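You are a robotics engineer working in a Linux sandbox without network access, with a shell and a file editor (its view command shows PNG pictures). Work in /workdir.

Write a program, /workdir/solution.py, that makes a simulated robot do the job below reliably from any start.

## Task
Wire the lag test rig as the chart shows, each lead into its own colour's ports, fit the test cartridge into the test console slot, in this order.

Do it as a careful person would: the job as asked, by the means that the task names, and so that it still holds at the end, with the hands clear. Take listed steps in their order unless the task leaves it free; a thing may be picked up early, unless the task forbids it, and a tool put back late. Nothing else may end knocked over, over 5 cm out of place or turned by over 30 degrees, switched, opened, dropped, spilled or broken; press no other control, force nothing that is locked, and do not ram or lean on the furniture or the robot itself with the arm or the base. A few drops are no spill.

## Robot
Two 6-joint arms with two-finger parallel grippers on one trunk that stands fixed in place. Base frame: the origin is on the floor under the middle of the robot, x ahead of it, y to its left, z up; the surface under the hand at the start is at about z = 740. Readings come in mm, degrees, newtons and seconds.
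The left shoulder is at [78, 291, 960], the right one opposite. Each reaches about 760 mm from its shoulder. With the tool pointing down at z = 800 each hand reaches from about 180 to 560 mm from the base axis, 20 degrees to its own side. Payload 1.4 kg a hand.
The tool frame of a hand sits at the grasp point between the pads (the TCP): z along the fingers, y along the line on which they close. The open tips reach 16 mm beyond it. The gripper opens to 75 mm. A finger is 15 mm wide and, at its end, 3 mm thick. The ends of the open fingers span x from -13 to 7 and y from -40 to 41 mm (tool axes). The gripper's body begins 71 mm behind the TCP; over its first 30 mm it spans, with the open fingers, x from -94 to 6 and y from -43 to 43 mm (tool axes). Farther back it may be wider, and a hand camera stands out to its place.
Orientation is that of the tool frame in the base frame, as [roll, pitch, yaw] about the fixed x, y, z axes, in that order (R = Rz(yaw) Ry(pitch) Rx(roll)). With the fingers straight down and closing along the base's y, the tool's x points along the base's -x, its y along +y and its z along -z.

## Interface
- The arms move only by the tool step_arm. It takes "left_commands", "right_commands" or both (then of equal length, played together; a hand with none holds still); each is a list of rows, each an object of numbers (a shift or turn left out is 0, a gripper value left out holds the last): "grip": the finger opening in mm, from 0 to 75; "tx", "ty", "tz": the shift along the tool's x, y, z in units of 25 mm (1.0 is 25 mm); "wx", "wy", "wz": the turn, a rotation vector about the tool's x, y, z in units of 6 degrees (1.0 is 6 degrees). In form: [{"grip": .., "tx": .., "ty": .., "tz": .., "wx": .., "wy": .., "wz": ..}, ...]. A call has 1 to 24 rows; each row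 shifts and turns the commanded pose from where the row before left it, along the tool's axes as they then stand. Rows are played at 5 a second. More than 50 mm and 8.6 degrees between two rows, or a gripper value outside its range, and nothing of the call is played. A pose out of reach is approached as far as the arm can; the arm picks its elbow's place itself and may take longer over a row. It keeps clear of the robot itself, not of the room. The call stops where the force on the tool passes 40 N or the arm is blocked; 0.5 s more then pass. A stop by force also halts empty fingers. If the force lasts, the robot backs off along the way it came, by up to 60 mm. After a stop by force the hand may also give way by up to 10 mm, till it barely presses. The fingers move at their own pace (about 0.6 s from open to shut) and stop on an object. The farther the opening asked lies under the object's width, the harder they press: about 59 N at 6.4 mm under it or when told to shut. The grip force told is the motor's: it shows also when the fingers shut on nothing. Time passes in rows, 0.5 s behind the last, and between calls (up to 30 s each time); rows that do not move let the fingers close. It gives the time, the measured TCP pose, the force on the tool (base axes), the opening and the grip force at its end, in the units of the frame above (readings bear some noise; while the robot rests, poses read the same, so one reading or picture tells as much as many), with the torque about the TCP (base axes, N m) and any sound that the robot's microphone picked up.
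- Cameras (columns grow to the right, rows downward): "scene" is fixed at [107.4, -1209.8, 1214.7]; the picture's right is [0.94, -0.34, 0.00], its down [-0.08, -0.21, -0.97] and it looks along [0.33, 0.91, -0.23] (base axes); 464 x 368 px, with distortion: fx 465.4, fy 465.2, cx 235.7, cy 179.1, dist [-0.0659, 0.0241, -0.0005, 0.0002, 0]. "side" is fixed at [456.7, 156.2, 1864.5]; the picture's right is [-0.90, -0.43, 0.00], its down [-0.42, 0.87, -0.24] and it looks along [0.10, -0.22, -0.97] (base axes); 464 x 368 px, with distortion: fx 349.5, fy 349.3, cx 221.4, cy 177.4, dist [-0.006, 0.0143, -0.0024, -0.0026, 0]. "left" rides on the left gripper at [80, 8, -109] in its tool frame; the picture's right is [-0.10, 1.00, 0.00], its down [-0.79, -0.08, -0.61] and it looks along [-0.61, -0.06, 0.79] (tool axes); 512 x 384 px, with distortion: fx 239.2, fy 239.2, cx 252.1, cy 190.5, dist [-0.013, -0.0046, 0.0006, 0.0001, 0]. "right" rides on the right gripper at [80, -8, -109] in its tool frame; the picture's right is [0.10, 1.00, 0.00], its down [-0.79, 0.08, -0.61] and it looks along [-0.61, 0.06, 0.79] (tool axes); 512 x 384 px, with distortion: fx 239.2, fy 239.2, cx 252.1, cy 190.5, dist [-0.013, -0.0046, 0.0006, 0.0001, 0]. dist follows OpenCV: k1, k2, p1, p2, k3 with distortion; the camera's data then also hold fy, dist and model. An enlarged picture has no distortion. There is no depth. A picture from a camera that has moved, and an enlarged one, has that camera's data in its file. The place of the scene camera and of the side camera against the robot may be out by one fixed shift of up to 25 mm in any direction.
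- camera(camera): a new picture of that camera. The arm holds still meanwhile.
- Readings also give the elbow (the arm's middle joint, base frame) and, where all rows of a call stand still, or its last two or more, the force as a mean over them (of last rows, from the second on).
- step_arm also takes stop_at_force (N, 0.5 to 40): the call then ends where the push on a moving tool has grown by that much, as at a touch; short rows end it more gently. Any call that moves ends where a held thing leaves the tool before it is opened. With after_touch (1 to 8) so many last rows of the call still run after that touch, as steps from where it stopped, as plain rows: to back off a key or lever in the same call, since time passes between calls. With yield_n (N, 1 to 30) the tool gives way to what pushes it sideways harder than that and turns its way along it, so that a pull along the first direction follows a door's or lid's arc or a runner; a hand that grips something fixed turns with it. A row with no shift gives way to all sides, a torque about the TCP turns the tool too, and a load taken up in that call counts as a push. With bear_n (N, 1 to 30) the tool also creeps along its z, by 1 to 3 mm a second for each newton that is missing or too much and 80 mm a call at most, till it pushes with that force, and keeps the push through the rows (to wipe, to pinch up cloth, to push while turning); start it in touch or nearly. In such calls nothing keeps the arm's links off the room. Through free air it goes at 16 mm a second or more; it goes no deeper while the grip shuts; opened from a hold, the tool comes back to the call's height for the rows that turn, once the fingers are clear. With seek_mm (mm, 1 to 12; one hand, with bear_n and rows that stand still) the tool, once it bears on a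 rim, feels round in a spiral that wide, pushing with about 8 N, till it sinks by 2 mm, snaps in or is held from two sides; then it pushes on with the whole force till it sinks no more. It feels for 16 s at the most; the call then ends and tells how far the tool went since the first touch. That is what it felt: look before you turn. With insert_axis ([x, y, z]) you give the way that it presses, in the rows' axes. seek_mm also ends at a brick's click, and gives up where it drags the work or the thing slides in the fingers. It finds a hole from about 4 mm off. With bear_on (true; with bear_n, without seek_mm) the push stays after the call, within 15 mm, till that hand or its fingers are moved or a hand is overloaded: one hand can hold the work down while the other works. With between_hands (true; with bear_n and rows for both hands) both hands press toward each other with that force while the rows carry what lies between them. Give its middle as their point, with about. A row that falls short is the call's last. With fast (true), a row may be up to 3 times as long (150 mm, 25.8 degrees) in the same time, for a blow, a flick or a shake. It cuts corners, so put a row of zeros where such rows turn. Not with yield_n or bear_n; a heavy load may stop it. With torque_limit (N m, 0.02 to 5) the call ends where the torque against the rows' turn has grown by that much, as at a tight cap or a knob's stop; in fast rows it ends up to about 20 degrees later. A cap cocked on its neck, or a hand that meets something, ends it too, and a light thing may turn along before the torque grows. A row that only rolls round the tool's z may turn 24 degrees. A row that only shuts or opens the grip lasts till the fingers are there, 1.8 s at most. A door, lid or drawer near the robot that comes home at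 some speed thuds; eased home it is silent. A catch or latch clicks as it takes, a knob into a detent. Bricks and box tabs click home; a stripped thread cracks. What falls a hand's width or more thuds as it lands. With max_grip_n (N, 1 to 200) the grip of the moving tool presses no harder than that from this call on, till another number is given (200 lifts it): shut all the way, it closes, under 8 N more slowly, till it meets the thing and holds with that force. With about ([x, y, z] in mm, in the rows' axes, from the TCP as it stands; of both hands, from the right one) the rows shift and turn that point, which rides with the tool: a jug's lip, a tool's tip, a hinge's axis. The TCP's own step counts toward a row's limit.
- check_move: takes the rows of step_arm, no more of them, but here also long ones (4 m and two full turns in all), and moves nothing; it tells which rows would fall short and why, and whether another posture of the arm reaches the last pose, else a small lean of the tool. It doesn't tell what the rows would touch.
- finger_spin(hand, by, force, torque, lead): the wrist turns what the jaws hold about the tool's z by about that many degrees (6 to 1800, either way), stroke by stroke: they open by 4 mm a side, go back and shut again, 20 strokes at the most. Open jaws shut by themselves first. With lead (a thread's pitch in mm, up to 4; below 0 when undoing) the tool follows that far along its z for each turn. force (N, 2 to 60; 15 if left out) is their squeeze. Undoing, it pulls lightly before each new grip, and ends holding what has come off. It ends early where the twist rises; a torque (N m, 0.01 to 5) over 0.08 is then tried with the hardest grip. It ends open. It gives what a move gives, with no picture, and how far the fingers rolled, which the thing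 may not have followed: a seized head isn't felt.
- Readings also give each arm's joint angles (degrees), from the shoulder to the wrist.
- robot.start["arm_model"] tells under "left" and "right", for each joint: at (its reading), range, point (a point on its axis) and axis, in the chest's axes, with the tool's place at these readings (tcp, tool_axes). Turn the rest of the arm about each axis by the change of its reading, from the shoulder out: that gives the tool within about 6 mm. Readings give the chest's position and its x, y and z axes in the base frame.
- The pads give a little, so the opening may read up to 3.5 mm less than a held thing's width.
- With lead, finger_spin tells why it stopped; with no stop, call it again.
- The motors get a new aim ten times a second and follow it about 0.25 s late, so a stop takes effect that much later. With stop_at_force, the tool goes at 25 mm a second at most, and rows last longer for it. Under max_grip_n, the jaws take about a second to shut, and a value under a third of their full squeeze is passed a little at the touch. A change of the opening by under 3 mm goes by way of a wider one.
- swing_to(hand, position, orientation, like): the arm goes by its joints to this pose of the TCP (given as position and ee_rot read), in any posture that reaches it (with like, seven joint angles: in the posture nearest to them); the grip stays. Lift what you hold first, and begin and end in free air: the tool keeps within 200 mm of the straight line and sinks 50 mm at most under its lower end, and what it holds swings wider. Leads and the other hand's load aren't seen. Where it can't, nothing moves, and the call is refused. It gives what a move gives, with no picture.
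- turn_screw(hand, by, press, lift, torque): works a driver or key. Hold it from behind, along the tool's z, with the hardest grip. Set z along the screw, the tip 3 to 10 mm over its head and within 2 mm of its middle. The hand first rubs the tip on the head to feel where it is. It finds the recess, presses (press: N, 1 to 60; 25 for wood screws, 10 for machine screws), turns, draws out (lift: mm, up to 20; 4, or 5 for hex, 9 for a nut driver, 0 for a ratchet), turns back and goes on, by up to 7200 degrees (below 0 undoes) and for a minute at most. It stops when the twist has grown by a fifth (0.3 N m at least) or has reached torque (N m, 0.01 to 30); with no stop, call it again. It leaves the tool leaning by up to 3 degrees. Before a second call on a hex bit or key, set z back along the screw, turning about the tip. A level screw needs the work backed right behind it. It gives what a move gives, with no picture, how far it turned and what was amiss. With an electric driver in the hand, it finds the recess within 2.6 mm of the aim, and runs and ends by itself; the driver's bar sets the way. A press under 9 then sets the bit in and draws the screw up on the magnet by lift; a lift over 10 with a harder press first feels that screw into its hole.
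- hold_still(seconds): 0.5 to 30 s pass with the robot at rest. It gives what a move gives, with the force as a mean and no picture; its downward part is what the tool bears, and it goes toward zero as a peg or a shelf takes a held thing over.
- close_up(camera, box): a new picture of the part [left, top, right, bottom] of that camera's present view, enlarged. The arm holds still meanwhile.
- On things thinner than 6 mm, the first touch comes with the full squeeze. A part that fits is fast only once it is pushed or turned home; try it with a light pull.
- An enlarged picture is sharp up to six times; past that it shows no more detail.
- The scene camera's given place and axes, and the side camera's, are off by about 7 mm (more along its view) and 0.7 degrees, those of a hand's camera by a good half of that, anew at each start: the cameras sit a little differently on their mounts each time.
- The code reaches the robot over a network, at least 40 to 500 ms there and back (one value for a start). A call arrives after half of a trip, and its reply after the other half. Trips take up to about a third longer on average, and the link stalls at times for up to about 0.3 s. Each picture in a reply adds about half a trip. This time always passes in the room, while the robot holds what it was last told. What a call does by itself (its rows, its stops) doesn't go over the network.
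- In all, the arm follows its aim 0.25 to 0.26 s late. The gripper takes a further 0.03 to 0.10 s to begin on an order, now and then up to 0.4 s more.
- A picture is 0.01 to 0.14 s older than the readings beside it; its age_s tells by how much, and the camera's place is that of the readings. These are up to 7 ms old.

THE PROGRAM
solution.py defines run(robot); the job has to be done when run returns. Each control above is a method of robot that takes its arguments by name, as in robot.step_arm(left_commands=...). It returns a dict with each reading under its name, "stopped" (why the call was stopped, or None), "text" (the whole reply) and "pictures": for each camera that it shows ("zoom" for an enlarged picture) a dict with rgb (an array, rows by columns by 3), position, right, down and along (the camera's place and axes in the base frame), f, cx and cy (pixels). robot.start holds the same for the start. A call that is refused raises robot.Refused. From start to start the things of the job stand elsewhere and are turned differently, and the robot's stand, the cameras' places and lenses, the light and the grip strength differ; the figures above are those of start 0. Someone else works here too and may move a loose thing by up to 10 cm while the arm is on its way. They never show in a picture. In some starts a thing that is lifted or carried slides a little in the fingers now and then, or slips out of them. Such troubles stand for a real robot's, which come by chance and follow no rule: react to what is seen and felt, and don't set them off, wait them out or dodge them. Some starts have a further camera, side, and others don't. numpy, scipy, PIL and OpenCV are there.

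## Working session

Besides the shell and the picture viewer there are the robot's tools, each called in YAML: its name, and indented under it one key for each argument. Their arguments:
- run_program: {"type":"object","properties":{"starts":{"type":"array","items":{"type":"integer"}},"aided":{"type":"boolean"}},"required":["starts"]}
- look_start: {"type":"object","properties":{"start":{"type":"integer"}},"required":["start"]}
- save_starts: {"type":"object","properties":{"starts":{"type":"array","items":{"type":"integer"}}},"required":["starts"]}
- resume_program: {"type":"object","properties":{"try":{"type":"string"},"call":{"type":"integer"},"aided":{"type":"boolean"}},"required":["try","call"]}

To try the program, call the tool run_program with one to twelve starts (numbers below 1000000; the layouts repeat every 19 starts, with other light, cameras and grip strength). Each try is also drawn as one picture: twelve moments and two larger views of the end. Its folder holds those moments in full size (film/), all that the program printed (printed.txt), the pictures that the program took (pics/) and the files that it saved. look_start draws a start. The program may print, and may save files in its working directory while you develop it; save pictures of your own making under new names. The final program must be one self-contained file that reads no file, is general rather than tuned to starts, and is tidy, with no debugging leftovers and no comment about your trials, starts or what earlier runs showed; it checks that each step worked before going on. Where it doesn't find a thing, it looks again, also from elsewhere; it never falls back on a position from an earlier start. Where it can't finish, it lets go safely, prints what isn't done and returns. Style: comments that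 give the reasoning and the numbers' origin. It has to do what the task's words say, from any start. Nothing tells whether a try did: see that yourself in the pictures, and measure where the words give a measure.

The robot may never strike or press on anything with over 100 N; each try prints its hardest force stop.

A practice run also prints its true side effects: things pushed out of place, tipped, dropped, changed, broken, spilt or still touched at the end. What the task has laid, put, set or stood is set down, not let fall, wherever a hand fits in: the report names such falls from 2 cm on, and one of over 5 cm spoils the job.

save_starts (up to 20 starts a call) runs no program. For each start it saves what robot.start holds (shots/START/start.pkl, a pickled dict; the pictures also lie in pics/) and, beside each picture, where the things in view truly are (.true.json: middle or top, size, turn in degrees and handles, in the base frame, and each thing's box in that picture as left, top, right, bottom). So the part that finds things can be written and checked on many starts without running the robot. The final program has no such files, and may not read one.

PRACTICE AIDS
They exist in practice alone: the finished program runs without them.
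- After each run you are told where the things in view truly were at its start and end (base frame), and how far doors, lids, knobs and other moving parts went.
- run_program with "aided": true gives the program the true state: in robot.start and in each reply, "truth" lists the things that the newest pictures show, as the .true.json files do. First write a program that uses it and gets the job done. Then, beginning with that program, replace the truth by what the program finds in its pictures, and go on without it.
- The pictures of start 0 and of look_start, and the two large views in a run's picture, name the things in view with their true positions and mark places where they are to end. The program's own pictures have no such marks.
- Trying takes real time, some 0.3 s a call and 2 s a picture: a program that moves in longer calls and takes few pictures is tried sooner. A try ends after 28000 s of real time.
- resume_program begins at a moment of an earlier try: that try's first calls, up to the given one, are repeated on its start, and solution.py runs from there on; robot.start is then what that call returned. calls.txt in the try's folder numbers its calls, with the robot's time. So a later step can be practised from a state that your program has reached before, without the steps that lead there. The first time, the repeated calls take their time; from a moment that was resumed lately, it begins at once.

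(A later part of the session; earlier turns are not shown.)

View /workdir/tmp/a.png

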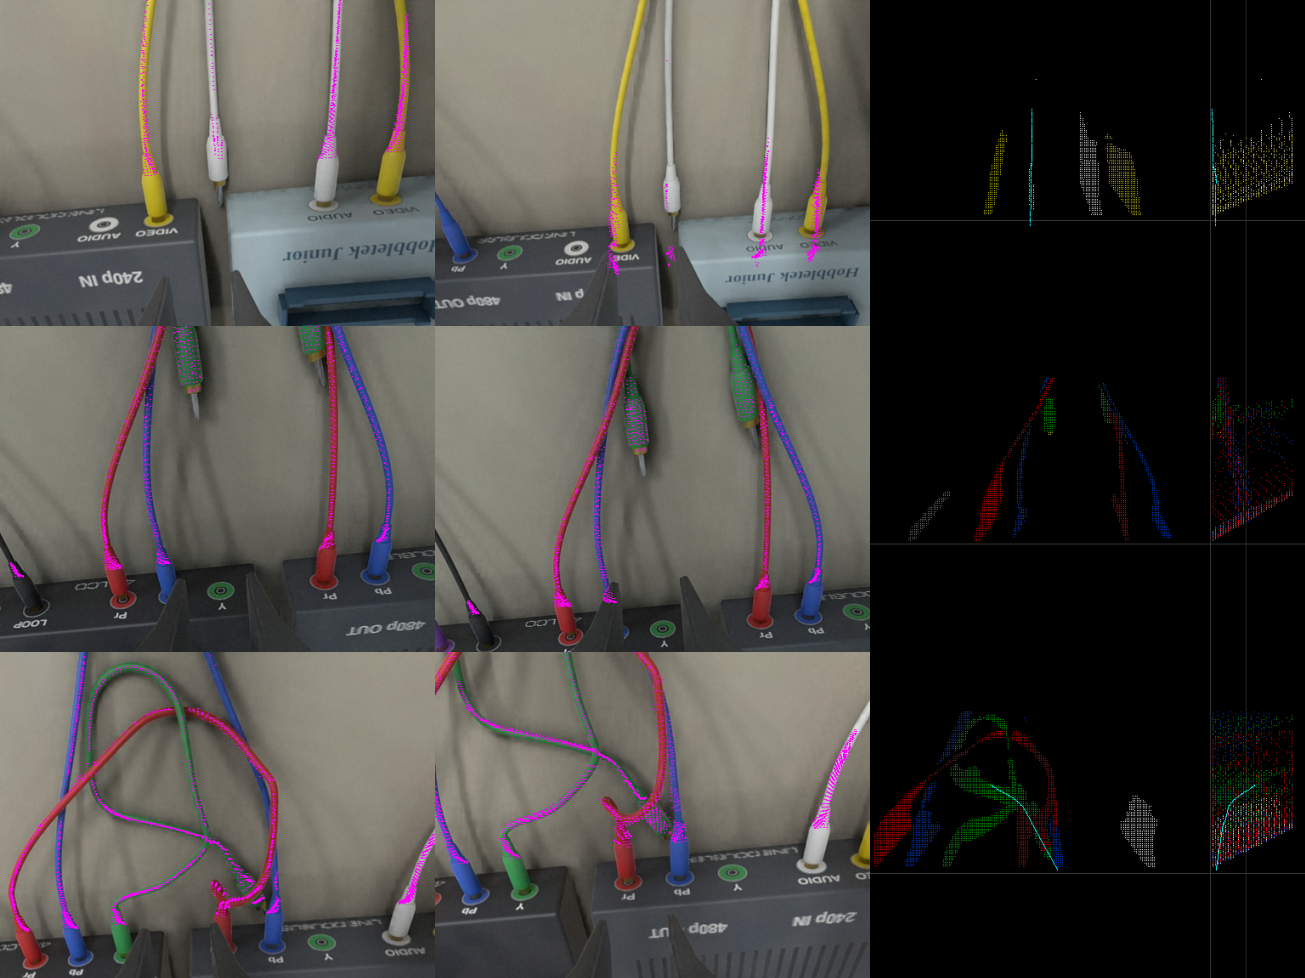

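```bash
cd /workdir && wc -l src/*.py && cat src/a_head.py src/b_arm.py src/c_picture.py
```

```text
  111 src/a_head.py
  296 src/b_arm.py
  110 src/c_picture.py
  215 src/d_rig.py
   92 src/e_edges.py
   91 src/f_plug.py
   54 src/g_cartridge.py
  103 src/h_scene.py
  201 src/m_job.py
  140 src/n_grasp.py
  338 src/p_wire.py
   10 src/z_run.py
 1761 total
"""Wire the lag test rig (seven leads, fourteen plugs), then fit the test cartridge.

The arms' readings are some degrees off, so the program first calibrates both arms on the rig's
own port rings and goes on refining that with every picture of them. Each plug is measured where
it lies, again in the fingers, and is then steered to its hole in enlarged pictures that show pin
and ring together. Lengths are mm, angles degrees, forces N. Sizes of things were measured in
enlarged pictures; where things stand is always found anew.
"""
import collections
import functools
import itertools

import cv2
import numpy as np
from scipy import ndimage
from scipy.spatial import ConvexHull, cKDTree

X, Y, Z = np.eye(3)

# ---------------------------------------------------------------------------- the things' sizes
# The rig's frame: origin on the bench under the first port, x into the fronts, y to the left.
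# The ports in the chart's order, with each one's distance to the right of the first.
PORTS = [("yellow", 0), ("white", 36),
         ("yellow", 135), ("white", 169), ("green", 219), ("blue", 253), ("red", 287),
         ("green", 357), ("blue", 391), ("red", 425), ("black", 487), ("purple", 523),
         ("black", 600), ("purple", 636)]
PORT_HEIGHT = 28.0
# Radii at which a port changes colour: hole, metal rim, casing, coloured ring, grey border.
RING_EDGES = np.array([2.3, 2.9, 4.5, 8.3, 9.1])
# Hues with the bench balanced to BENCH_RGB; white and black are told by brightness.
HUES = {"red": 2, "yellow": 49, "green": 128, "blue": 226, "purple": 274}
COLOURS = list(dict(PORTS))
BENCH_RGB = np.array([0.54, 0.50, 0.43], np.float32)


def ports_of(colour):
    return [index for index, port in enumerate(PORTS) if port[0] == colour]


class Failed(Exception):
    """A step did not work; the message says what was seen or felt."""


# ------------------------------------------------------------------------------------- geometry
def rot(vector):
    """Rotation matrix of a rotation vector in degrees."""
    return cv2.Rodrigues(np.radians(np.asarray(vector, float)))[0]


def rotvec(matrix):
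    """Rotation vector in degrees; cv2 rounds tiny turns to zero, so those are read off directly."""
    sine = (matrix - matrix.T)[[2, 0, 1], [1, 2, 0]] / 2
    small = norm(sine) < 1e-3 and np.trace(matrix) > 0
    return np.degrees(sine if small else cv2.Rodrigues(matrix)[0].ravel())


def norm(v):
    return np.linalg.norm(v, axis=-1)


def unit(v):
    return v / np.maximum(norm(v), 1e-9)[..., None]


def wrap(angle):
    return (angle + 180) % 360 - 180


def ramp(value, zero, one):
    """0 at the first limit, 1 at the second, and level beyond them."""
    return np.clip((value - zero) / (one - zero), 0, 1)


def heading(v):
    return np.degrees(np.arctan2(v[1], v[0]))


def level(yaw):
    """The level unit vector with that heading."""
    return np.array([np.cos(np.radians(yaw)), np.sin(np.radians(yaw)), 0.0])


def orthonormal(matrix):
    u, _, v = np.linalg.svd(matrix)
    return u @ v


def hand_axes(pitch, yaw=0.0, roll=0.0):
    """Tool axes with the fingers raised by pitch from straight down toward the heading yaw."""
    return rot(yaw * Z) @ rot(roll * X) @ rot(-pitch * Y) @ np.diag([-1.0, 1.0, -1.0])


def putting(point, target, axes):
    """The hand's pose, with these axes, that puts a point of the tool frame on target."""
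    return target - axes @ point, axes


def grid(origin, axis_a, values_a, axis_b, values_b):
    """Points of a plane: rows run along axis_a, columns along axis_b."""
    return origin + values_a[:, None, None] * axis_a + values_b[None, :, None] * axis_b


def plan_distance(points, others):
    """Each point's distance, seen from above, from the nearest of the others; 100 at most."""
    return np.minimum(cKDTree(others[:, :2]).query(points[..., :2])[0], 100)


def box_corners(low, high):
    return np.array(list(itertools.product(*zip(low, high))), float)


# --------------------------------------------------------------------------------------- an arm
JOINTS = [0, 1, 3, 4, 5, 6]                     # the third of the seven listed joints is a dummy
# Identified from the gap between commanded and read angles, in free air and pressing on the bench.
STIFFNESS = np.radians([80, 80, 80, 10, 10, 10])            # N m per degree
FRICTION = np.array([0.35, 1.3, 0.9, 0.65, 0.6, 0.6])       # degrees of lag before a joint moves
DAMPING = np.array([0, 0, 0, 0.15, 0.15, 0.15])             # s by which the wrist trails the rest
# Identified by comparing the readings with camera poses from pictures: behind the motor each
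# joint has some play (degrees) and gives elastically (degrees per N m).
PLAY = np.array([0.14, 0, 0, 0, 0.2, 0.05])
GIVE = np.array([0.06, 0.035, 0.02, 0.2, 0.2, 0.5])
# At rest a joint sticks, and then jumps. The smallest steps come from a kick of one row: the step
# is KICK_GAIN times what the kick has over KICK, at least LEAST_STEP, give or take STEP_SCATTER.
KICK, KICK_GAIN = np.array([1.0, 2.4, 1.3, 1.3, 1.15, 1.2]), 0.43
LEAST_STEP = np.array([0.1, 0.18, 0.3, 0.2, 0.17, 0.2])
STEP_SCATTER = np.array([0.12, 0.15, 0.25, 0.12, 0.12, 0.2])
MOST_BIAS = np.array([1.0, 1.5, 2, 4, 4, 1])                # degrees; about 4 N at the fingers
ROW_TIME = 0.2
# A finger as convex pieces, by their corners: tool x, distance out from the pad's face, tool z.
# First the pad and the rounded tip behind it, which are exact; then the rest, which is generous.
FINGER = [[(5.2, 0, 13.8), (-5.7, 0, 13.8), (-27.1, 0, -10.8), (5.2, 1, 13.8), (5.2, 4, -20.8)],
          [(5.2, 1.65, 14.75), (5.2, 2.35, 14.65), (5.2, 3.1, 13.6), (5.2, 9.3, -20.8),
           (5.2, 1, 13.8), (5.2, 1, -20.8)],
          [(6, 0, -20), (6, 9.3, -20), (-27, 0, -10), (-27, 8, -10), (6, 0, -71), (6, 25, -52),
           (6, 25, -71), (-94, 0, -52), (-94, 25, -52), (-94, 25, -71)]]


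def finger_pieces(gap, pieces=FINGER):
    """Corner points (tool frame) of the convex pieces of both fingers at that opening."""
    return [(np.array(piece) + gap / 2 * Y) * [1, side, 1] for side in (-1, 1) for piece in pieces]


def hand_clearance(points, gap):
    """How far each point (tool frame) lies outside the fingers, the gripper and its camera."""
    solids = finger_pieces(gap, [FINGER[0] + FINGER[1] + [(-27.1, 6, -10.8), (-5.7, 3, 13.8)], FINGER[2]])
    solids += [box_corners((-94, -48, -101), (6, 48, -68)), box_corners((-90, -40, -190), (35, 40, -101)),
               box_corners((64, -24, -125), (96, 24, -93))]
    planes = [ConvexHull(solid).equations for solid in solids]
    return np.min([(points @ faces[:, :3].T + faces[:, 3]).max(1) for faces in planes], 0)


class Arm:
    """Kinematics and joint-space control of one arm. Poses are true ones unless called read."""

    def __init__(self, robot, side):
        self.robot, self.side, self.sign = robot, side, 1 if side == "left" else -1
        model = robot.start["arm_model"][side]
        chest = np.round(robot.start["chest position"])
        self.zero = np.array(model["at"])[JOINTS]
        self.points = np.array(model["point"])[JOINTS] + chest
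        self.axes = unit(np.array(model["axis"])[JOINTS])
        self.tcp = np.array(model["tcp"]) + chest
        self.tool = orthonormal(np.array(model["tool_axes"]).T)
        self.low, self.high = (np.array(model["range"])[JOINTS] + [2, -2]).T
        self.low[2] = 18.0                      # the elbow is straight at 14 and is stopped at 16
        first = robot.start["pictures"][side]
        self.mount = self.tool.T @ (first["position"] - self.tcp)
        self.mount_axes = self.tool.T @ camera_axes(first)
        # Calibrated errors: joint zeros (6), camera shift (3), camera turn (3), and the error of
        # the TCP in the start pose (3), which is only some mm however wrong the joint zeros are.
        self.errors = np.zeros(15)
        self.start_levers = self.jacobian(self.zero)[:3]
        self.lag = np.array([-FRICTION, FRICTION])          # when last moving down, and up
        self.bias = np.zeros(6)                 # the lead that a steady load needs, such as a cable's
        self.kick = np.array([KICK, KICK])
        self.command = (self.tcp.copy(), self.tool.copy())
        self.q = self.q_command = self.zero.copy()
        self.way = np.zeros(6)                  # from -1 to 1: on which side the play is taken up
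        self.heard, self.in_step = "", True
        self.take(robot.start)

    def forward(self, q):
        """TCP, tool axes, and each joint's axis and a point on it, at the joint angles q."""
        turn, shift, axes, points = np.eye(3), np.zeros(3), [], []
        for axis, point, angle in zip(self.axes, self.points, q - self.zero):
            axes.append(turn @ axis)
            points.append(turn @ point + shift)
            step = rot(axis * angle)
            shift, turn = shift + turn @ (point - step @ point), turn @ step
        return turn @ self.tcp + shift, turn @ self.tool, np.array(axes), np.array(points)

    def jacobian(self, q, point=np.zeros(3)):
        """Shift of a tool point (mm) and turn of the tool (degrees) per degree of each joint."""
        p, r, axes, points = self.forward(q)
        return np.vstack([np.radians(np.cross(axes, p + r @ point - points)).T, axes.T])

    def inverse(self, p, r, q):
        """Joint angles near q for that pose, or None if it is out of reach."""
        for _ in range(40):
            now, axes = self.forward(q)[:2]
            miss = np.r_[p - now, rotvec(r @ axes.T)]
            if abs(miss).max() < 0.01:
                return q
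            j = self.jacobian(q)
            step = np.linalg.solve(j.T @ j + 1e-4 * np.eye(6), j.T @ miss)
            q = np.clip(q + step / max(1, abs(step).max() / 20), self.low - 3, self.high + 6)
        return None

    def weight_torque(self, q):
        """What the motors need to carry the arm; rough link masses (kg) are good enough."""
        p, r, axes, at = self.forward(q)
        masses = [(1.5, (at[1] + at[2]) / 2), (1.0, (at[2] + at[3]) / 2), (0.45, at[4]),
                  (0.4, at[5]), (0.7, p + r @ [-40, 0, -80])]
        torque = np.zeros(6)
        for n, (mass, centre) in enumerate(masses, 2):
            torque[:n] += (np.cross(centre - at[:n], mass * 9.81e-3 * Z) * axes[:n]).sum(1)
        return torque

    def misreading(self, torque):
        """True minus read joint angles under those motor torques."""
        return self.errors[:6] - PLAY * np.tanh(torque / 0.2) - GIVE * torque

    @property
    def base_shift(self):
        return self.errors[12:] - self.start_levers @ self.errors[:6]

    @property
    def at_rest(self):
        """The command under which the arm stays where it is and presses on nothing."""
        return self.q + self.bias

    def motor_torque(self, q):
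        lead = self.q_command - q
        pressing = lead - np.clip(lead, -1.3 * FRICTION, 1.3 * FRICTION)
        return self.weight_torque(q) + STIFFNESS * (FRICTION * self.way + pressing)

    def pose(self, loaded=True):
        torque = self.motor_torque(self.q) if loaded else self.weight_torque(self.q)
        p, r = self.forward(self.q + self.misreading(torque))[:2]
        return p + self.base_shift, r

    def where(self, point):
        p, r = self.pose()
        return p + r @ point

    def reaches(self, p, r):
        return self.angles_for(p, r, np.array([0, 30, 95, 40, 90, 0.0])) is not None

    def angles_for(self, p, r, near=None):
        """The readings at which the hand truly has that pose, or None if out of reach."""
        q = self.inverse(p - self.base_shift, r, self.q if near is None else near)
        if q is None:
            return None
        q = q - self.misreading(self.weight_torque(q))
        return q if np.all((q > self.low) & (q < self.high)) else None

    def take(self, reply):
        self.reply = reply
        # The angles are rounded to 0.1 degrees, which is 0.9 mm at the hand; its position is finer.
        q = np.array(reply[self.side + "_joint angles"])[JOINTS]
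        levers = self.jacobian(q)[:3]
        miss = reply[self.side + "_position"] - self.forward(q)[0]
        q = q + levers.T @ np.linalg.solve(levers @ levers.T + 20 * np.eye(3), miss)
        moved, lead = (q - self.q) * (abs(q - self.q) > 0.06), self.q_command - q
        driven = abs(lead) > np.where(moved, 0.6, 1.5) * FRICTION
        self.q, self.way = q, np.where(driven, np.sign(lead), np.clip(self.way + moved / 0.12, -1, 1))
        self.heard += str(reply.get("heard", ""))
        self.gap = reply[self.side + "_finger_gap"]
        self.force = np.array(reply[self.side + "_wrist_force"])

    def play(self, commands, grip=None, rest=2):
        """Command these joint angles, one a row, then let the slow wrist come to rest."""
        rows, (p, r) = [], self.command
        for q in commands:
            goal, axes = self.forward(np.clip(q, self.low - 1, self.high + 1))[:2]
            shift, turn = goal - p, rotvec(r.T @ axes)
            parts = int(max(norm(shift) / 48, norm(turn) / 8.3)) + 1    # a row's limits
            for _ in range(parts):
                values = np.r_[r.T @ shift / 25, turn / 6] / parts
                rows.append(dict(zip(("tx", "ty", "tz", "wx", "wy", "wz"), map(float, values))))
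                r = r @ rot(turn / parts)
            p, self.q_command = goal, np.clip(q, self.low - 1, self.high + 1)
        rows += [{"tx": 0.0} for _ in range(rest)]
        if grip is not None:
            rows[0]["grip"] = float(grip)
        self.command = (p, r)
        for first in range(0, len(rows), 24):
            self.take(self.robot.step_arm(**{self.side + "_commands": rows[first:first + 24]}))
            if self.reply["stopped"] or "out of reach" in self.reply["text"]:
                # The robot then goes on from about where the tool has got to.
                self.q_command, self.command = self.q, self.forward(self.q)[:2]
                self.in_step = False
                log("STOP", self.reply["text"][:1200])  # DEV
                raise Failed(f"{self.side} arm: {self.reply['stopped'] or 'out of reach'}")

    def get_in_step(self):
        """After a stop, find the commanded pose again: going to and fro, friction cancels out."""
        step, lags = np.where(self.q - self.low > self.high - self.q, -1.0, 1.0), []
        step[1] = -1.0                          # the shoulder goes up first
        start = self.q_command
        for sizes in ((2, 4, 5), (3, 1, 0)):
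            self.play([start + size * step for size in sizes], rest=3)
            lags.append(self.q_command - self.q)
        self.q_command = start - np.mean(lags, 0) + self.bias * [1, 1, 1, 0, 0, 0]
        log("resync", self.q_command - start)  # DEV
        self.command, self.in_step = self.forward(self.q_command)[:2], True

    def grip(self, opening):
        self.play([], grip=opening, rest=2)

    def pressing(self, point, force, ahead=0.0, eagerness=0.7):
        """The command under which a tool point presses with that force and is about to follow it.

        The wrist is eight times softer than the arm, so a command straight ahead would press askew.
        """
        levers = self.jacobian(self.q, point)
        rates = np.linalg.solve(levers.T @ levers + 0.01 * np.eye(6), levers[:3].T @ unit(force))
        friction = np.where(rates > 0, self.lag[1], self.lag[0]) * ramp(abs(rates), 0, 0.02)
        load = np.degrees(levers[:3].T @ force) / 1000 / STIFFNESS
        return self.at_rest + ahead * rates + eagerness * friction * [1, 1, 1, 0, 0, 0] + load

    def ease_to(self, command, then=(), rest=1):
        """Change the command by at most 2.5 degrees a row, so that the force changes gently."""
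        count = int(abs(command - self.q_command).max() / 2.5) + 2
        self.play(list(np.linspace(self.q_command, command, count)[1:]) + list(then), rest=rest)

    def follow(self, path, grip=None, rest=2):
        """Move the joints along path, leading each by its friction in the way that it goes."""
        commands, before = [], self.q
        lead = np.clip(self.q_command - self.at_rest, *self.lag)
        for q in path:
            step = q - before
            wanted = np.where(step > 0, self.lag[1], self.lag[0])
            lead = np.where(abs(step) > 0.02, wanted, 0.8 * lead)
            commands.append(q + self.bias + lead + DAMPING * step / ROW_TIME)
            before = q
        start = self.q
        self.play(commands + [path[-1] + self.bias + lead], grip, rest - 1)
        # What is left of the lead beyond friction is borne by a load.
        lead, slack = self.q_command - self.q, FRICTION + DAMPING * abs(step)
        self.bias = np.clip(np.clip(self.bias * [0.8, 0.8, 0.8, 0.3, 0.3, 0.3], lead - slack, lead + slack),
                            -MOST_BIAS, MOST_BIAS)
        # A joint that has just slid to rest in free air shows its present friction.
        slid = ((self.q - start) * np.sign(step) > 0.15) & (abs(step) > 0.02)
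        seen = np.clip((lead - self.bias) * np.sign(step), 0.3 * FRICTION, 1.5 * FRICTION)
        for joint in np.flatnonzero(slid):
            way = int(step[joint] > 0)
            self.lag[way, joint] += 0.5 * (seen[joint] * np.sign(step[joint]) - self.lag[way, joint])

    def move(self, *poses, grip=None, step=30.0, rest=2):
        """Go through the poses (position, axes) in straight lines, by step mm a row."""
        (p, r), q, path = self.pose(loaded=False), self.q, []
        for goal, axes in poses:
            turn = rotvec(axes @ r.T)
            parts = int(max(norm(goal - p) / step, norm(turn) / 6)) + 1
            for share in np.arange(1, parts + 1) / parts:
                found = self.angles_for(p + share * (goal - p), rot(share * turn) @ r, q)
                if found is not None:
                    q = found
                    path.append(q)
                elif share == 1 and goal is poses[-1][0]:
                    raise Failed(f"the {self.side} hand cannot reach {np.round(goal)}")
            p, r = goal, axes
        self.follow(path, grip, rest)

    def shift(self, *offsets, **options):
        """Go to these offsets from here. Straight up or down, no sideways joint stirs."""
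        p, r = self.pose(loaded=False)
        self.move(*((p + offset, r) for offset in offsets), **options)

    def nudge(self, step):
        """A small step of the joints: by kicks if it is tiny, learning how hard they must be."""
        start, way = self.q, (step > 0).astype(int)
        if abs(step).max() > 1.5:
            return self.follow([start + step / 2, start + step])
        kick = np.sign(step) * (self.kick[way, range(6)] + abs(step) / KICK_GAIN)
        self.play([self.at_rest + kick, self.at_rest + step], rest=0)
        short = step - (self.q - start)
        # A shortfall well over the scatter means a load; the rest is put down to the kick.
        load = short - np.clip(short, -2 * STEP_SCATTER, 2 * STEP_SCATTER)
        self.bias = np.clip(self.bias + load, -MOST_BIAS, MOST_BIAS)
        short = (short - load) * np.sign(step)
        self.kick[way, range(6)] = np.clip(self.kick[way, range(6)] + 0.5 * short / KICK_GAIN,
                                           0.3 * KICK, 1.7 * KICK)
        log("   nudge", step, self.q - start, self.bias, lvl=2)  # DEV

    def settle(self, point, target, axes, tolerance, weights=np.eye(3), tries=6):
        """Nudge till the readings put a tool point on target; weights say which misses matter.

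        Every joint that moves adds scatter, so the set of joints that promises most is used.
        """
        for left in range(tries, -1, -1):
            p, r = self.pose()
            miss = np.r_[weights @ (target - p - r @ point), 0.25 * rotvec(axes @ r.T)]
            log("  settle", miss[:3], miss[3:] * 4, lvl=2)  # DEV
            if norm(miss[:3]) < tolerance and norm(miss[3:]) < 0.6 or not left:
                return norm(miss[:3])
            levers = self.jacobian(self.q, point)
            levers, options = np.vstack([weights @ levers[:3], 0.25 * levers[3:]]), []
            for used in np.array(list(itertools.product((0, 1), repeat=6)))[1:]:
                step = np.linalg.lstsq(levers * used, miss, rcond=1e-6)[0]
                step = used * np.sign(step) * np.maximum(abs(step), LEAST_STEP)
                scatter = levers * (used * STEP_SCATTER + 0.1 * abs(step))
                options.append((norm(miss - levers @ step) ** 2 + (scatter ** 2).sum(), list(step)))
            self.nudge(np.array(min(options)[1]))


# ------------------------------------------------------------------------------------- pictures
def camera_axes(data):
    return orthonormal(np.array([data["right"], data["down"], data["along"]], float).T)


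class Picture:
    """A hand camera's picture, with the arm's state when it was taken."""

    def __init__(self, data, arm):
        self.arm, self.gap = arm, arm.gap
        self.rgb = np.asarray(data["rgb"], np.float32)
        self.size = np.array(self.rgb.shape[1::-1])
        self.focal = np.array([data["f"], data.get("fy", data["f"])])
        self.centre = np.array([data["cx"], data["cy"]])
        self.dist = data.get("dist", np.zeros(5))
        # The camera's place is told more finely than the joint angles, so these are taken from it.
        axes = camera_axes(data) @ arm.mount_axes.T
        q = arm.inverse(data["position"] - axes @ arm.mount, axes, arm.q)
        self.q = arm.q = arm.q if q is None else q
        self.torque = arm.motor_torque(self.q)
        self.wobble = np.zeros(6)               # joint errors of this picture alone
        self.place()

    def place(self):
        """Work out where hand and camera truly were, from the present calibration."""
        arm = self.arm
        self.true_q = self.q + arm.misreading(self.torque) + self.wobble
        tcp, self.tool, self.joint_axes, joint_points = arm.forward(self.true_q)
        self.tcp, self.joint_points = tcp + arm.base_shift, joint_points + arm.base_shift
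        self.eye = self.tcp + self.tool @ (arm.mount + arm.errors[6:9])
        self.axes = self.tool @ rot(arm.errors[9:12]) @ arm.mount_axes

    def from_tool(self, points):
        return self.tcp + np.asarray(points, float) @ self.tool.T

    def to_tool(self, points):
        return (points - self.tcp) @ self.tool

    def project(self, points):
        local = (points - self.eye) @ self.axes
        x, y = np.moveaxis(local[..., :2] / np.maximum(local[..., 2:], 1.0), -1, 0)
        k1, k2, p1, p2, _ = self.dist
        r2 = np.minimum(x * x + y * y, 2.5)     # past the picture's corner the lens model folds back
        near = r2 < 2.5
        radial = 1 + k1 * r2 + k2 * r2 * r2
        u = x * radial + near * (2 * p1 * x * y + p2 * (r2 + 2 * x * x))
        v = y * radial + near * (2 * p2 * x * y + p1 * (r2 + 2 * y * y))
        return np.stack([u, v], -1) * self.focal + self.centre

    def scale(self, point):
        """Pixels per mm at that point."""
        return self.focal[0] / max((point - self.eye) @ self.axes[:, 2], 1.0)

    def sample(self, pixels, image=None):
        """Values at a two-dimensional array of pixel places; zero outside the picture."""
        pixels = np.clip(pixels, -9, 9999).astype(np.float32)
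        return cv2.remap(self.rgb if image is None else image, pixels, None, cv2.INTER_LINEAR)

    def cover(self, pieces, margin):
        """Mask of what convex pieces (corner points) hide, grown by margin pixels."""
        mask = np.zeros(self.rgb.shape[:2], np.uint8)
        for corners in pieces:
            hull = cv2.convexHull(np.clip(self.project(corners), -9999, 9999).round().astype(np.int32))
            cv2.fillConvexPoly(mask, hull, 1)
            cv2.polylines(mask, [hull], True, 1, 2 * int(margin) + 1)
        return mask

    def clear(self, margin=1.0, also=()):
        """1 where the room is seen, 0 on the own gripper (grown by margin mm) and on `also`."""
        body = box_corners((-94, -48, -95), (6, 48, -62))
        pieces = [self.from_tool(piece) for piece in finger_pieces(self.gap) + [body]]
        mask = 1 - self.cover(pieces + list(also), margin * self.scale(self.tcp))
        mask[[0, -1]] = mask[:, [0, -1]] = 0
        return mask.astype(np.float32)


def hsv(rgb):
    return np.moveaxis(cv2.cvtColor(rgb.astype(np.float32), cv2.COLOR_RGB2HSV), -1, 0)


def hue_strength(rgb, wanted):
    """Saturation where a balanced pixel has that hue. Yellow is near the bench's, so it is narrow."""
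    hue, saturation, value = hsv(rgb)
    width = 8 if wanted == HUES["yellow"] else 15
    return ramp(abs(wrap(hue - wanted)), 2 * width, width) * saturation * ramp(value, 0, 0.15)


def colour_maps(rgb, scale):
    """From 0 to 1, how much each pixel of a balanced picture looks like each lead."""
    rgb = cv2.GaussianBlur(rgb.astype(np.float32), (0, 0), 0.6)
    ratio = rgb / BENCH_RGB
    light = ratio.mean(-1) + 0.01
    cool = (ratio[..., 2] - ratio[..., 0]) / light      # 0 on the beige bench, 0.2 on white or grey
    plain = ramp(np.ptp(ratio, axis=-1) / light, 0.14, 0.08)
    # The light varies twofold across the bench, so brightness is judged against the bench nearby.
    nearby = [ndimage.uniform_filter(image, int(70 * scale)) + 1e-3 for image in (plain * light, plain)]
    light, saturation = light * nearby[1] / nearby[0], hsv(rgb)[1]
    maps = {colour: ramp(hue_strength(rgb, hue) - 0.12 * (colour == "yellow"), 0.18, 0.38)
            for colour, hue in HUES.items()}
    maps["white"] = ramp(cool, 0.05, 0.11) * ramp(saturation, 0.22, 0.14) * ramp(light, 0.95, 1.2)
    maps["black"] = ramp(saturation, 0.4, 0.25) * ramp(light - np.clip(cool, 0, 0.2), 0.4, 0.28)
    return maps


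def peaks(score, floor, spacing):
    """Index tuples of the local maxima above floor, best first."""
    found = np.argwhere((score > floor) & (score == ndimage.maximum_filter(score, spacing)))
    return sorted(map(tuple, found), key=lambda index: -score[index])
```

```bash
cd /workdir && cat src/d_rig.py src/e_edges.py
```

```text
# ---------------------------------------------------------------- the rig, and calibration on it
class Rig:
    """Where the rig stands and how both arms misread: one least-squares fit to all sightings."""

    # Spread of the unknowns before any picture. The rig: x, y, bench height, heading. An arm: as
    # Arm.errors, from the robot's description (2 to 6 degrees in all; camera 4 mm, 0.4 degrees).
    RIG_SPREAD = [100, 300, 4, 10]
    ARM_SPREAD = [0.5, 0.5, 0.5, 2, 2, 2] + [3] * 3 + [0.4] * 3 + [4, 6, 3]
    WOBBLE = np.array([0.04, 0.03, 0.03, 0.05, 0.07, 0.07])     # what the arm's model leaves over

    def __init__(self, arms):
        self.arms = arms
        self.guess = np.array([550.0, 340, 737, 0])   # at the edge of reach, on the bench, facing us
        self.pose = self.guess.copy()
        self.sightings = []
        self.bench_rgb = {}

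    @property
    def axes(self):
        return rot(self.pose[3] * Z)

    @property
    def bench(self):
        return self.pose[2]

    def world(self, points):
        return self.pose[:3] + np.asarray(points, float) @ self.axes.T

    def local(self, points):
        return (points - self.pose[:3]) @ self.axes

    def port(self, index):
        return self.world([0, -PORTS[index][1], PORT_HEIGHT])

    def balanced(self, picture):
        """The picture with its camera's colour cast and brightness taken out."""
        return picture.rgb / self.bench_rgb[picture.arm] * BENCH_RGB

    def learn_bench_colour(self, picture):
        points = grid(picture.eye * [1, 1, 0] + self.bench * Z, X, np.arange(0, 250, 3.0),
                      Y, np.arange(-120, 120, 3.0))
        pixels = picture.project(points)
        seen = (picture.sample(pixels, picture.clear(6)) > 0.99) & (self.local(points)[..., 0] < -50)
        self.bench_rgb[picture.arm] = np.median(picture.sample(pixels)[seen], 0)

    def linearise(self, picture, points, pixels, on_tool):
        """Pixel misses of one sighting, and their slopes by the unknowns and by the wobble."""
        arm = picture.arm
        picture.wobble = np.zeros(6)
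        picture.place()
        at = picture.from_tool(points) if on_tool else self.world(points)
        seen = picture.project(at)
        by_point = np.stack([picture.project(at + 0.01 * axis) - seen for axis in (X, Y, Z)], -1) * 100

        def turning(axes, centres):
            return np.radians(np.cross(axes, at[:, None] - centres)).transpose(0, 2, 1)

        slopes = np.zeros((len(at), 2, 4 + 15 * len(self.arms)))
        by_joint, by_base = np.zeros((len(at), 2, 6)), -by_point * (not on_tool)
        if not on_tool:
            by_joint = -by_point @ turning(picture.joint_axes, picture.joint_points)
            slopes[..., :4] = np.dstack([by_point, by_point @ turning(Z[None], self.pose[:3])])
        first = 4 + 15 * self.arms.index(arm)
        slopes[..., first:first + 15] = np.dstack(
            [by_joint - by_base @ arm.start_levers, -by_point @ picture.tool,
             -by_point @ turning(picture.tool.T, picture.eye), by_base])
        return (pixels - seen).ravel(), slopes.reshape(2 * len(at), -1), by_joint.reshape(-1, 6)

    def add(self, picture, points, pixels, noise, on_tool=False):
        """Take in points (rig frame, or tool frame) seen at pixels, and fit everything anew."""
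        self.sightings.append((picture, np.array(points, float), np.array(pixels), noise, on_tool,
                               np.ones(2 * len(points))))
        spread = np.array(self.RIG_SPREAD + self.ARM_SPREAD * len(self.arms)) + 1e-4
        for round_ in range(8):
            now = np.concatenate([self.pose - self.guess] + [arm.errors for arm in self.arms])
            normal, pull, parts = np.diag(spread ** -2), -now / spread ** 2, []
            for shot, where, seen, sigma, fixed, trust in self.sightings:
                miss, slopes, by_joint = self.linearise(shot, where, seen, fixed)
                weight = np.linalg.inv(np.diag(sigma ** 2 / trust)
                                       + by_joint * self.WOBBLE ** 2 @ by_joint.T)
                normal += slopes.T @ weight @ slopes
                pull += slopes.T @ weight @ miss
                parts.append((miss, slopes, by_joint, weight))
            step = np.linalg.solve(normal, pull)
            self.pose = self.pose + step[:4]
            for arm, change in zip(self.arms, step[4:].reshape(-1, 15)):
                arm.errors = arm.errors + change
            change = 0
            for (shot, _, _, sigma, _, trust), (miss, slopes, by_joint, weight) in zip(self.sightings, parts):
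                miss = miss - slopes @ step
                shot.wobble = self.WOBBLE ** 2 * (by_joint.T @ weight @ miss)
                shot.place()
                if round_:                      # a ring that was mistaken loses its say
                    new = 1 / (1 + ((miss - by_joint @ shot.wobble) / (3 * sigma)) ** 2)
                    change, trust[:] = max(change, abs(new - trust).max()), new
                shot.left_over = miss - by_joint @ shot.wobble  # DEV
            if round_ and abs(step).max() < 0.05 and change < 0.1:
                break
        self.cov = np.linalg.inv(normal)  # DEV

    def match_rings(self, picture, depth):
        """Pixels of coloured rings by port index, found without knowing where the rig stands.

        The picture is redrawn on a plane that far behind the supposed fronts. However wrong the
        pose, the row of rings then maps to the ports' spacing by a projective map of a line,
        which any three of them fix.
        """
        _, across, up = self.axes.T
        foot = self.world([depth, self.local(picture.eye)[1], 0])
        points = grid(foot, up, np.arange(-40.0, 100), -across, np.arange(-420.0, 420))
        pixels = picture.project(points)
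        front = picture.sample(pixels, self.balanced(picture) * picture.clear(4)[..., None])
        radius = np.hypot(*np.mgrid[-15:16, -15:16])
        ring, around = (radius > 4.5) & (radius < 8.3), (radius > 11) & (radius < 15) | (radius < 2)
        kernel = (ring / ring.sum() - 2 * around / around.sum()).astype(np.float32)
        spots = []
        for colour, hue in HUES.items():
            score = cv2.filter2D(hue_strength(front, hue), -1, kernel)
            spots += [(colour, spot) for spot in peaks(score, 0.2, 21)[:4]]
        pairs = [(index, spot) for colour, spot in spots
                 for index, port in enumerate(PORTS) if port[0] == colour]
        if len(pairs) < 8:
            return {}
        along = np.array([PORTS[index][1] for index, _ in pairs], float)
        row, column = np.array([spot for _, spot in pairs], float).T
        best, best_score = [], 0
        for three in map(list, itertools.combinations(np.argsort(along), 3)):
            ratio = np.diff(column[three]) / np.maximum(np.diff(along[three]), 1e-6)
            if ratio.min() < 0.6 or ratio.max() > 1.6:
                continue
            s, u = along[three], column[three]
            a, b, c = np.linalg.solve(np.c_[s, np.ones(3), -s * u], u)
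            line = np.polyfit(u, row[three], 1)
            miss = np.hypot((a * along + b) / (c * along + 1) - column, np.polyval(line, column) - row)
            score = np.maximum(1 - (miss / 4) ** 2, 0).sum()
            if score > best_score and abs(line[0]) < 0.25 and abs(c) < 1e-3:
                best, best_score = np.flatnonzero(miss < 4), score
        return {pairs[k][0]: pixels[pairs[k][1]] for k in best} if len(best) >= 5 else {}

    def fit_ring(self, picture, index, clear, reach):
        """Where on the front a port's middle shows, looked for within reach mm, or None.

        The middle is the point about which six rings of one colour each explain the patch best.
        """
        _, across, up = self.axes.T
        centre = self.port(index)
        scale = picture.scale(centre)
        pitch, blur = max(0.2, 0.5 / scale), max(0.12, 0.75 / scale)
        steps = np.arange(-10.5 - reach, 10.5 + reach, pitch)
        pixels = picture.project(grid(centre, across, steps, up, steps))
        seen = picture.sample(pixels, clear) > 0.99
        colours = picture.sample(pixels)[seen]
        places = np.stack(np.meshgrid(steps, steps, indexing="ij"), -1)[seen]
        enough = 0.22 * np.pi * (10.5 / pitch) ** 2

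        def explain(middle, softness, stride=1, trust=None):
            offset = places[::stride] - middle
            radius = norm(offset)
            inside = radius < 10.5
            if inside.sum() * stride < enough:
                return None
            offset, radius, values = offset[inside], radius[inside], colours[::stride][inside]
            edge = np.tanh((radius[:, None] - RING_EDGES) / (1.25 * softness))
            basis = np.c_[edge, np.ones(len(edge))]
            weighted = basis.T * (1 if trust is None else trust[inside])
            levels = np.linalg.solve(weighted @ basis + np.diag([0.3] * 5 + [0]), weighted @ values)
            rest = values - basis @ levels
            slope = (1 - edge ** 2) / (1.25 * softness) @ levels[:5]
            return rest.var(0).sum() / (values.var(0).sum() + 1), inside, rest, slope, unit(offset)

        shifts = np.arange(-reach, reach + 0.1, 0.75)
        tried = [(explain(np.array(m), max(blur, 0.4), 3), m) for m in itertools.product(shifts, shifts)]
        tried = [(fit[0], m) for fit, m in tried if fit is not None]
        if not tried:
            return None
        middle, trust = np.array(min(tried)[1]), np.ones(len(places))
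        for softness in [max(blur, 0.4)] * 3 + [blur] * 5:
            fit = explain(middle, softness, trust=trust)
            if fit is None:
                return None
            unexplained, inside, rest, slope, outward = fit
            trust[inside] = 1 / (1 + (norm(rest) / (4 * np.median(norm(rest)))) ** 2)
            normal = outward.T * (trust[inside] * (slope ** 2).sum(1)) @ outward + np.eye(2)
            middle = middle - np.linalg.solve(normal, outward.T @ (trust[inside] * (slope * rest).sum(1)))
        log("  ring", index, middle, round(unexplained, 2), lvl=2)  # DEV
        if unexplained > 0.35 or abs(middle).max() > reach + 0.75:
            return None
        return centre + middle[0] * across + middle[1] * up

    def sight(self, picture, hidden=(), search=False):
        """Improve the calibration with the rings in a picture; returns the ports that were seen."""
        if search:
            depths = (0, -25, 25) if self.sightings else (0, -30, 30, -60, 60, -90, -120)
            rough = max((self.match_rings(picture, depth) for depth in depths), key=len)
            log("  rough", list(rough))  # DEV
            if rough:
                self.add(picture, [self.local(self.port(i)) for i in rough], list(rough.values()), 1.5)
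                self.sightings.pop()
            elif not any(shot.arm is picture.arm for shot, *_ in self.sightings):
                return []
        clear = picture.clear(5 if search else 0.3, hidden)
        found = {}
        for index in range(len(PORTS)):
            sight_line = self.port(index) - picture.eye
            pixel = picture.project(self.port(index))
            facing = unit(sight_line) @ self.axes[:, 0]
            if facing > 0.45 and norm(sight_line) < 480 and np.all(abs(pixel / picture.size - 0.5) < 0.5):
                found[index] = self.fit_ring(picture, index, clear, 3.0)
        found = {index: picture.project(at) for index, at in found.items() if at is not None}
        if found:
            noise = 0.25 + 0.06 * picture.scale(self.port(min(found)))
            self.add(picture, [self.local(self.port(i)) for i in found], list(found.values()), noise)
        return list(found)


# ------------------------------------------------------------------- fitting shapes to outlines
def outline(picture, pieces, spacing=4.0):
    """Points along the outline of convex pieces (corner points), every few pixels.

    Returns the points, the outline's outward normals in the picture, and the piece of each.
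    """
    pixels = [picture.project(piece).astype(np.float32) for piece in pieces]
    hulls = [cv2.convexHull(flat, returnPoints=False).ravel() for flat in pixels]
    points, normals, owners = [], [], []
    for k, (piece, flat, hull) in enumerate(zip(pieces, pixels, hulls)):
        loop = np.r_[hull, hull[0]]
        run = np.r_[0, np.cumsum(norm(np.diff(flat[loop], axis=0)))]
        at = np.arange(0, run[-1], spacing)

        def along(values, places):
            return np.stack([np.interp(places % run[-1], run, v) for v in values[loop].T], -1)

        normal = unit(along(flat, at + 1) - along(flat, at - 1))[:, ::-1] * [1, -1]
        outside = along(flat, at) + 1.5 * normal
        free = np.ones(len(at), bool)
        for other in set(range(len(pieces))) - {k}:
            corners = pixels[other][hulls[other]]
            outward = (np.roll(corners, -1, 0) - corners)[:, ::-1] * [1, -1]
            free &= (outside @ outward.T > (corners * outward).sum(1)).any(1)
        points.append(along(piece, at)[free])
        normals.append(normal[free])
        owners.append(np.full(free.sum(), k))
    return np.vstack(points), np.vstack(normals), np.concatenate(owners)


def edge_offsets(picture, pixels, normals, reach, clear):
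    """Along each normal: offset of the likeliest edge within reach, its contrast, and if seen."""
    steps = np.arange(-np.ceil(reach) - 2, np.ceil(reach) + 2.1, 0.5)
    across = normals[:, ::-1] * [1, -1]
    lines = pixels[:, None] + steps[:, None] * normals[:, None]
    # Square roots, so that an edge between two dark things counts too.
    profile = np.sqrt(sum(picture.sample(lines + k * across[:, None]) for k in (-1.3, 0, 1.3)) / 3)
    change = norm(profile[:, 4:] - profile[:, :-4])
    steps = steps[2:-2]
    crest = (change[:, 1:-1] >= change[:, :-2]) & (change[:, 1:-1] >= change[:, 2:])
    best = 1 + (crest * np.tanh(change[:, 1:-1] / 3) * np.exp(-(steps[1:-1] / reach) ** 2)).argmax(1)
    before, top, after = (change[np.arange(len(best)), best + k] for k in (-1, 0, 1))
    fine = np.clip((after - before) / np.maximum(2 * top - before - after, 1e-3), -1, 1) / 4
    seen = picture.sample(pixels[:, None] + [[-2], [2]] * normals[:, None], clear).min(1) > 0.99
    return steps[best] + fine, top, seen


class Fit:
    """A shape's parameters moved till its edges lie on those of one or more pictures.

    place(picture, values) gives the shape's (origin, axes); edges(picture, origin, axes) gives
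    points, normals and part numbers; views are (picture, mask) pairs; spread says how well the
    start values are known, and reach (mm) how far off the edges may be at first.
    """

    def __init__(self, views, place, edges, start, spread, reach):
        values, spread = np.array(start, float), np.array(spread, float)
        for narrowing in (1, 0.7, 0.5, 0.3, 0.15, 0, 0):
            rows = []
            for picture, clear in views:
                origin, axes = place(picture, values)
                points, normals, parts = edges(picture, origin, axes)
                pixels, own = picture.project(points), (points - origin) @ axes
                width = max(2.0, narrowing * reach * picture.scale(origin))
                offset, contrast, seen = edge_offsets(picture, pixels, normals, width, clear)
                slopes = []
                for change in 0.01 * np.eye(len(values)):
                    origin, axes = place(picture, values + change)
                    slopes.append(100 * ((picture.project(origin + own @ axes.T) - pixels) * normals).sum(1))
                rows.append(np.c_[offset, contrast, np.full(len(seen), width), parts,
                                  np.transpose(slopes)][seen])
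                drawn = (pixels + offset[:, None] * normals)[seen]  # DEV
            rows = np.vstack(rows)
            (offset, contrast, width, parts), slopes = rows[:, :4].T, rows[:, 4:]
            step = np.zeros(len(values))
            for softness in (1, 0.6, 0.4, 0.3, 0.3):
                weight = np.tanh(contrast) ** 2 / (1 + ((offset - slopes @ step) / (softness * width)) ** 2) ** 2
                weight = weight / width         # neighbouring points err alike: each counts less
                normal = slopes.T * weight @ slopes + np.diag(spread ** -2)
                step = np.linalg.solve(normal, slopes.T @ (weight * offset) + (start - values) / spread ** 2)
            values = values + step
        self.values, self.parts = values, parts
        self.doubt = np.sqrt(np.diag(np.linalg.inv(normal)))
        self.good = (abs(offset - slopes @ step) < 1.3) & (contrast > 0.45)
        dbg("fit", views, [p.project(edges(p, *place(p, values))[0]) for p, _ in views], drawn, self)  # DEV

    def share(self, *parts):
        """The share of those parts' outline in view (all, if none is named) that lies on an edge."""
        mine = np.isin(self.parts, parts or self.parts)
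        return self.good[mine].sum() / max(mine.sum(), 6)
```

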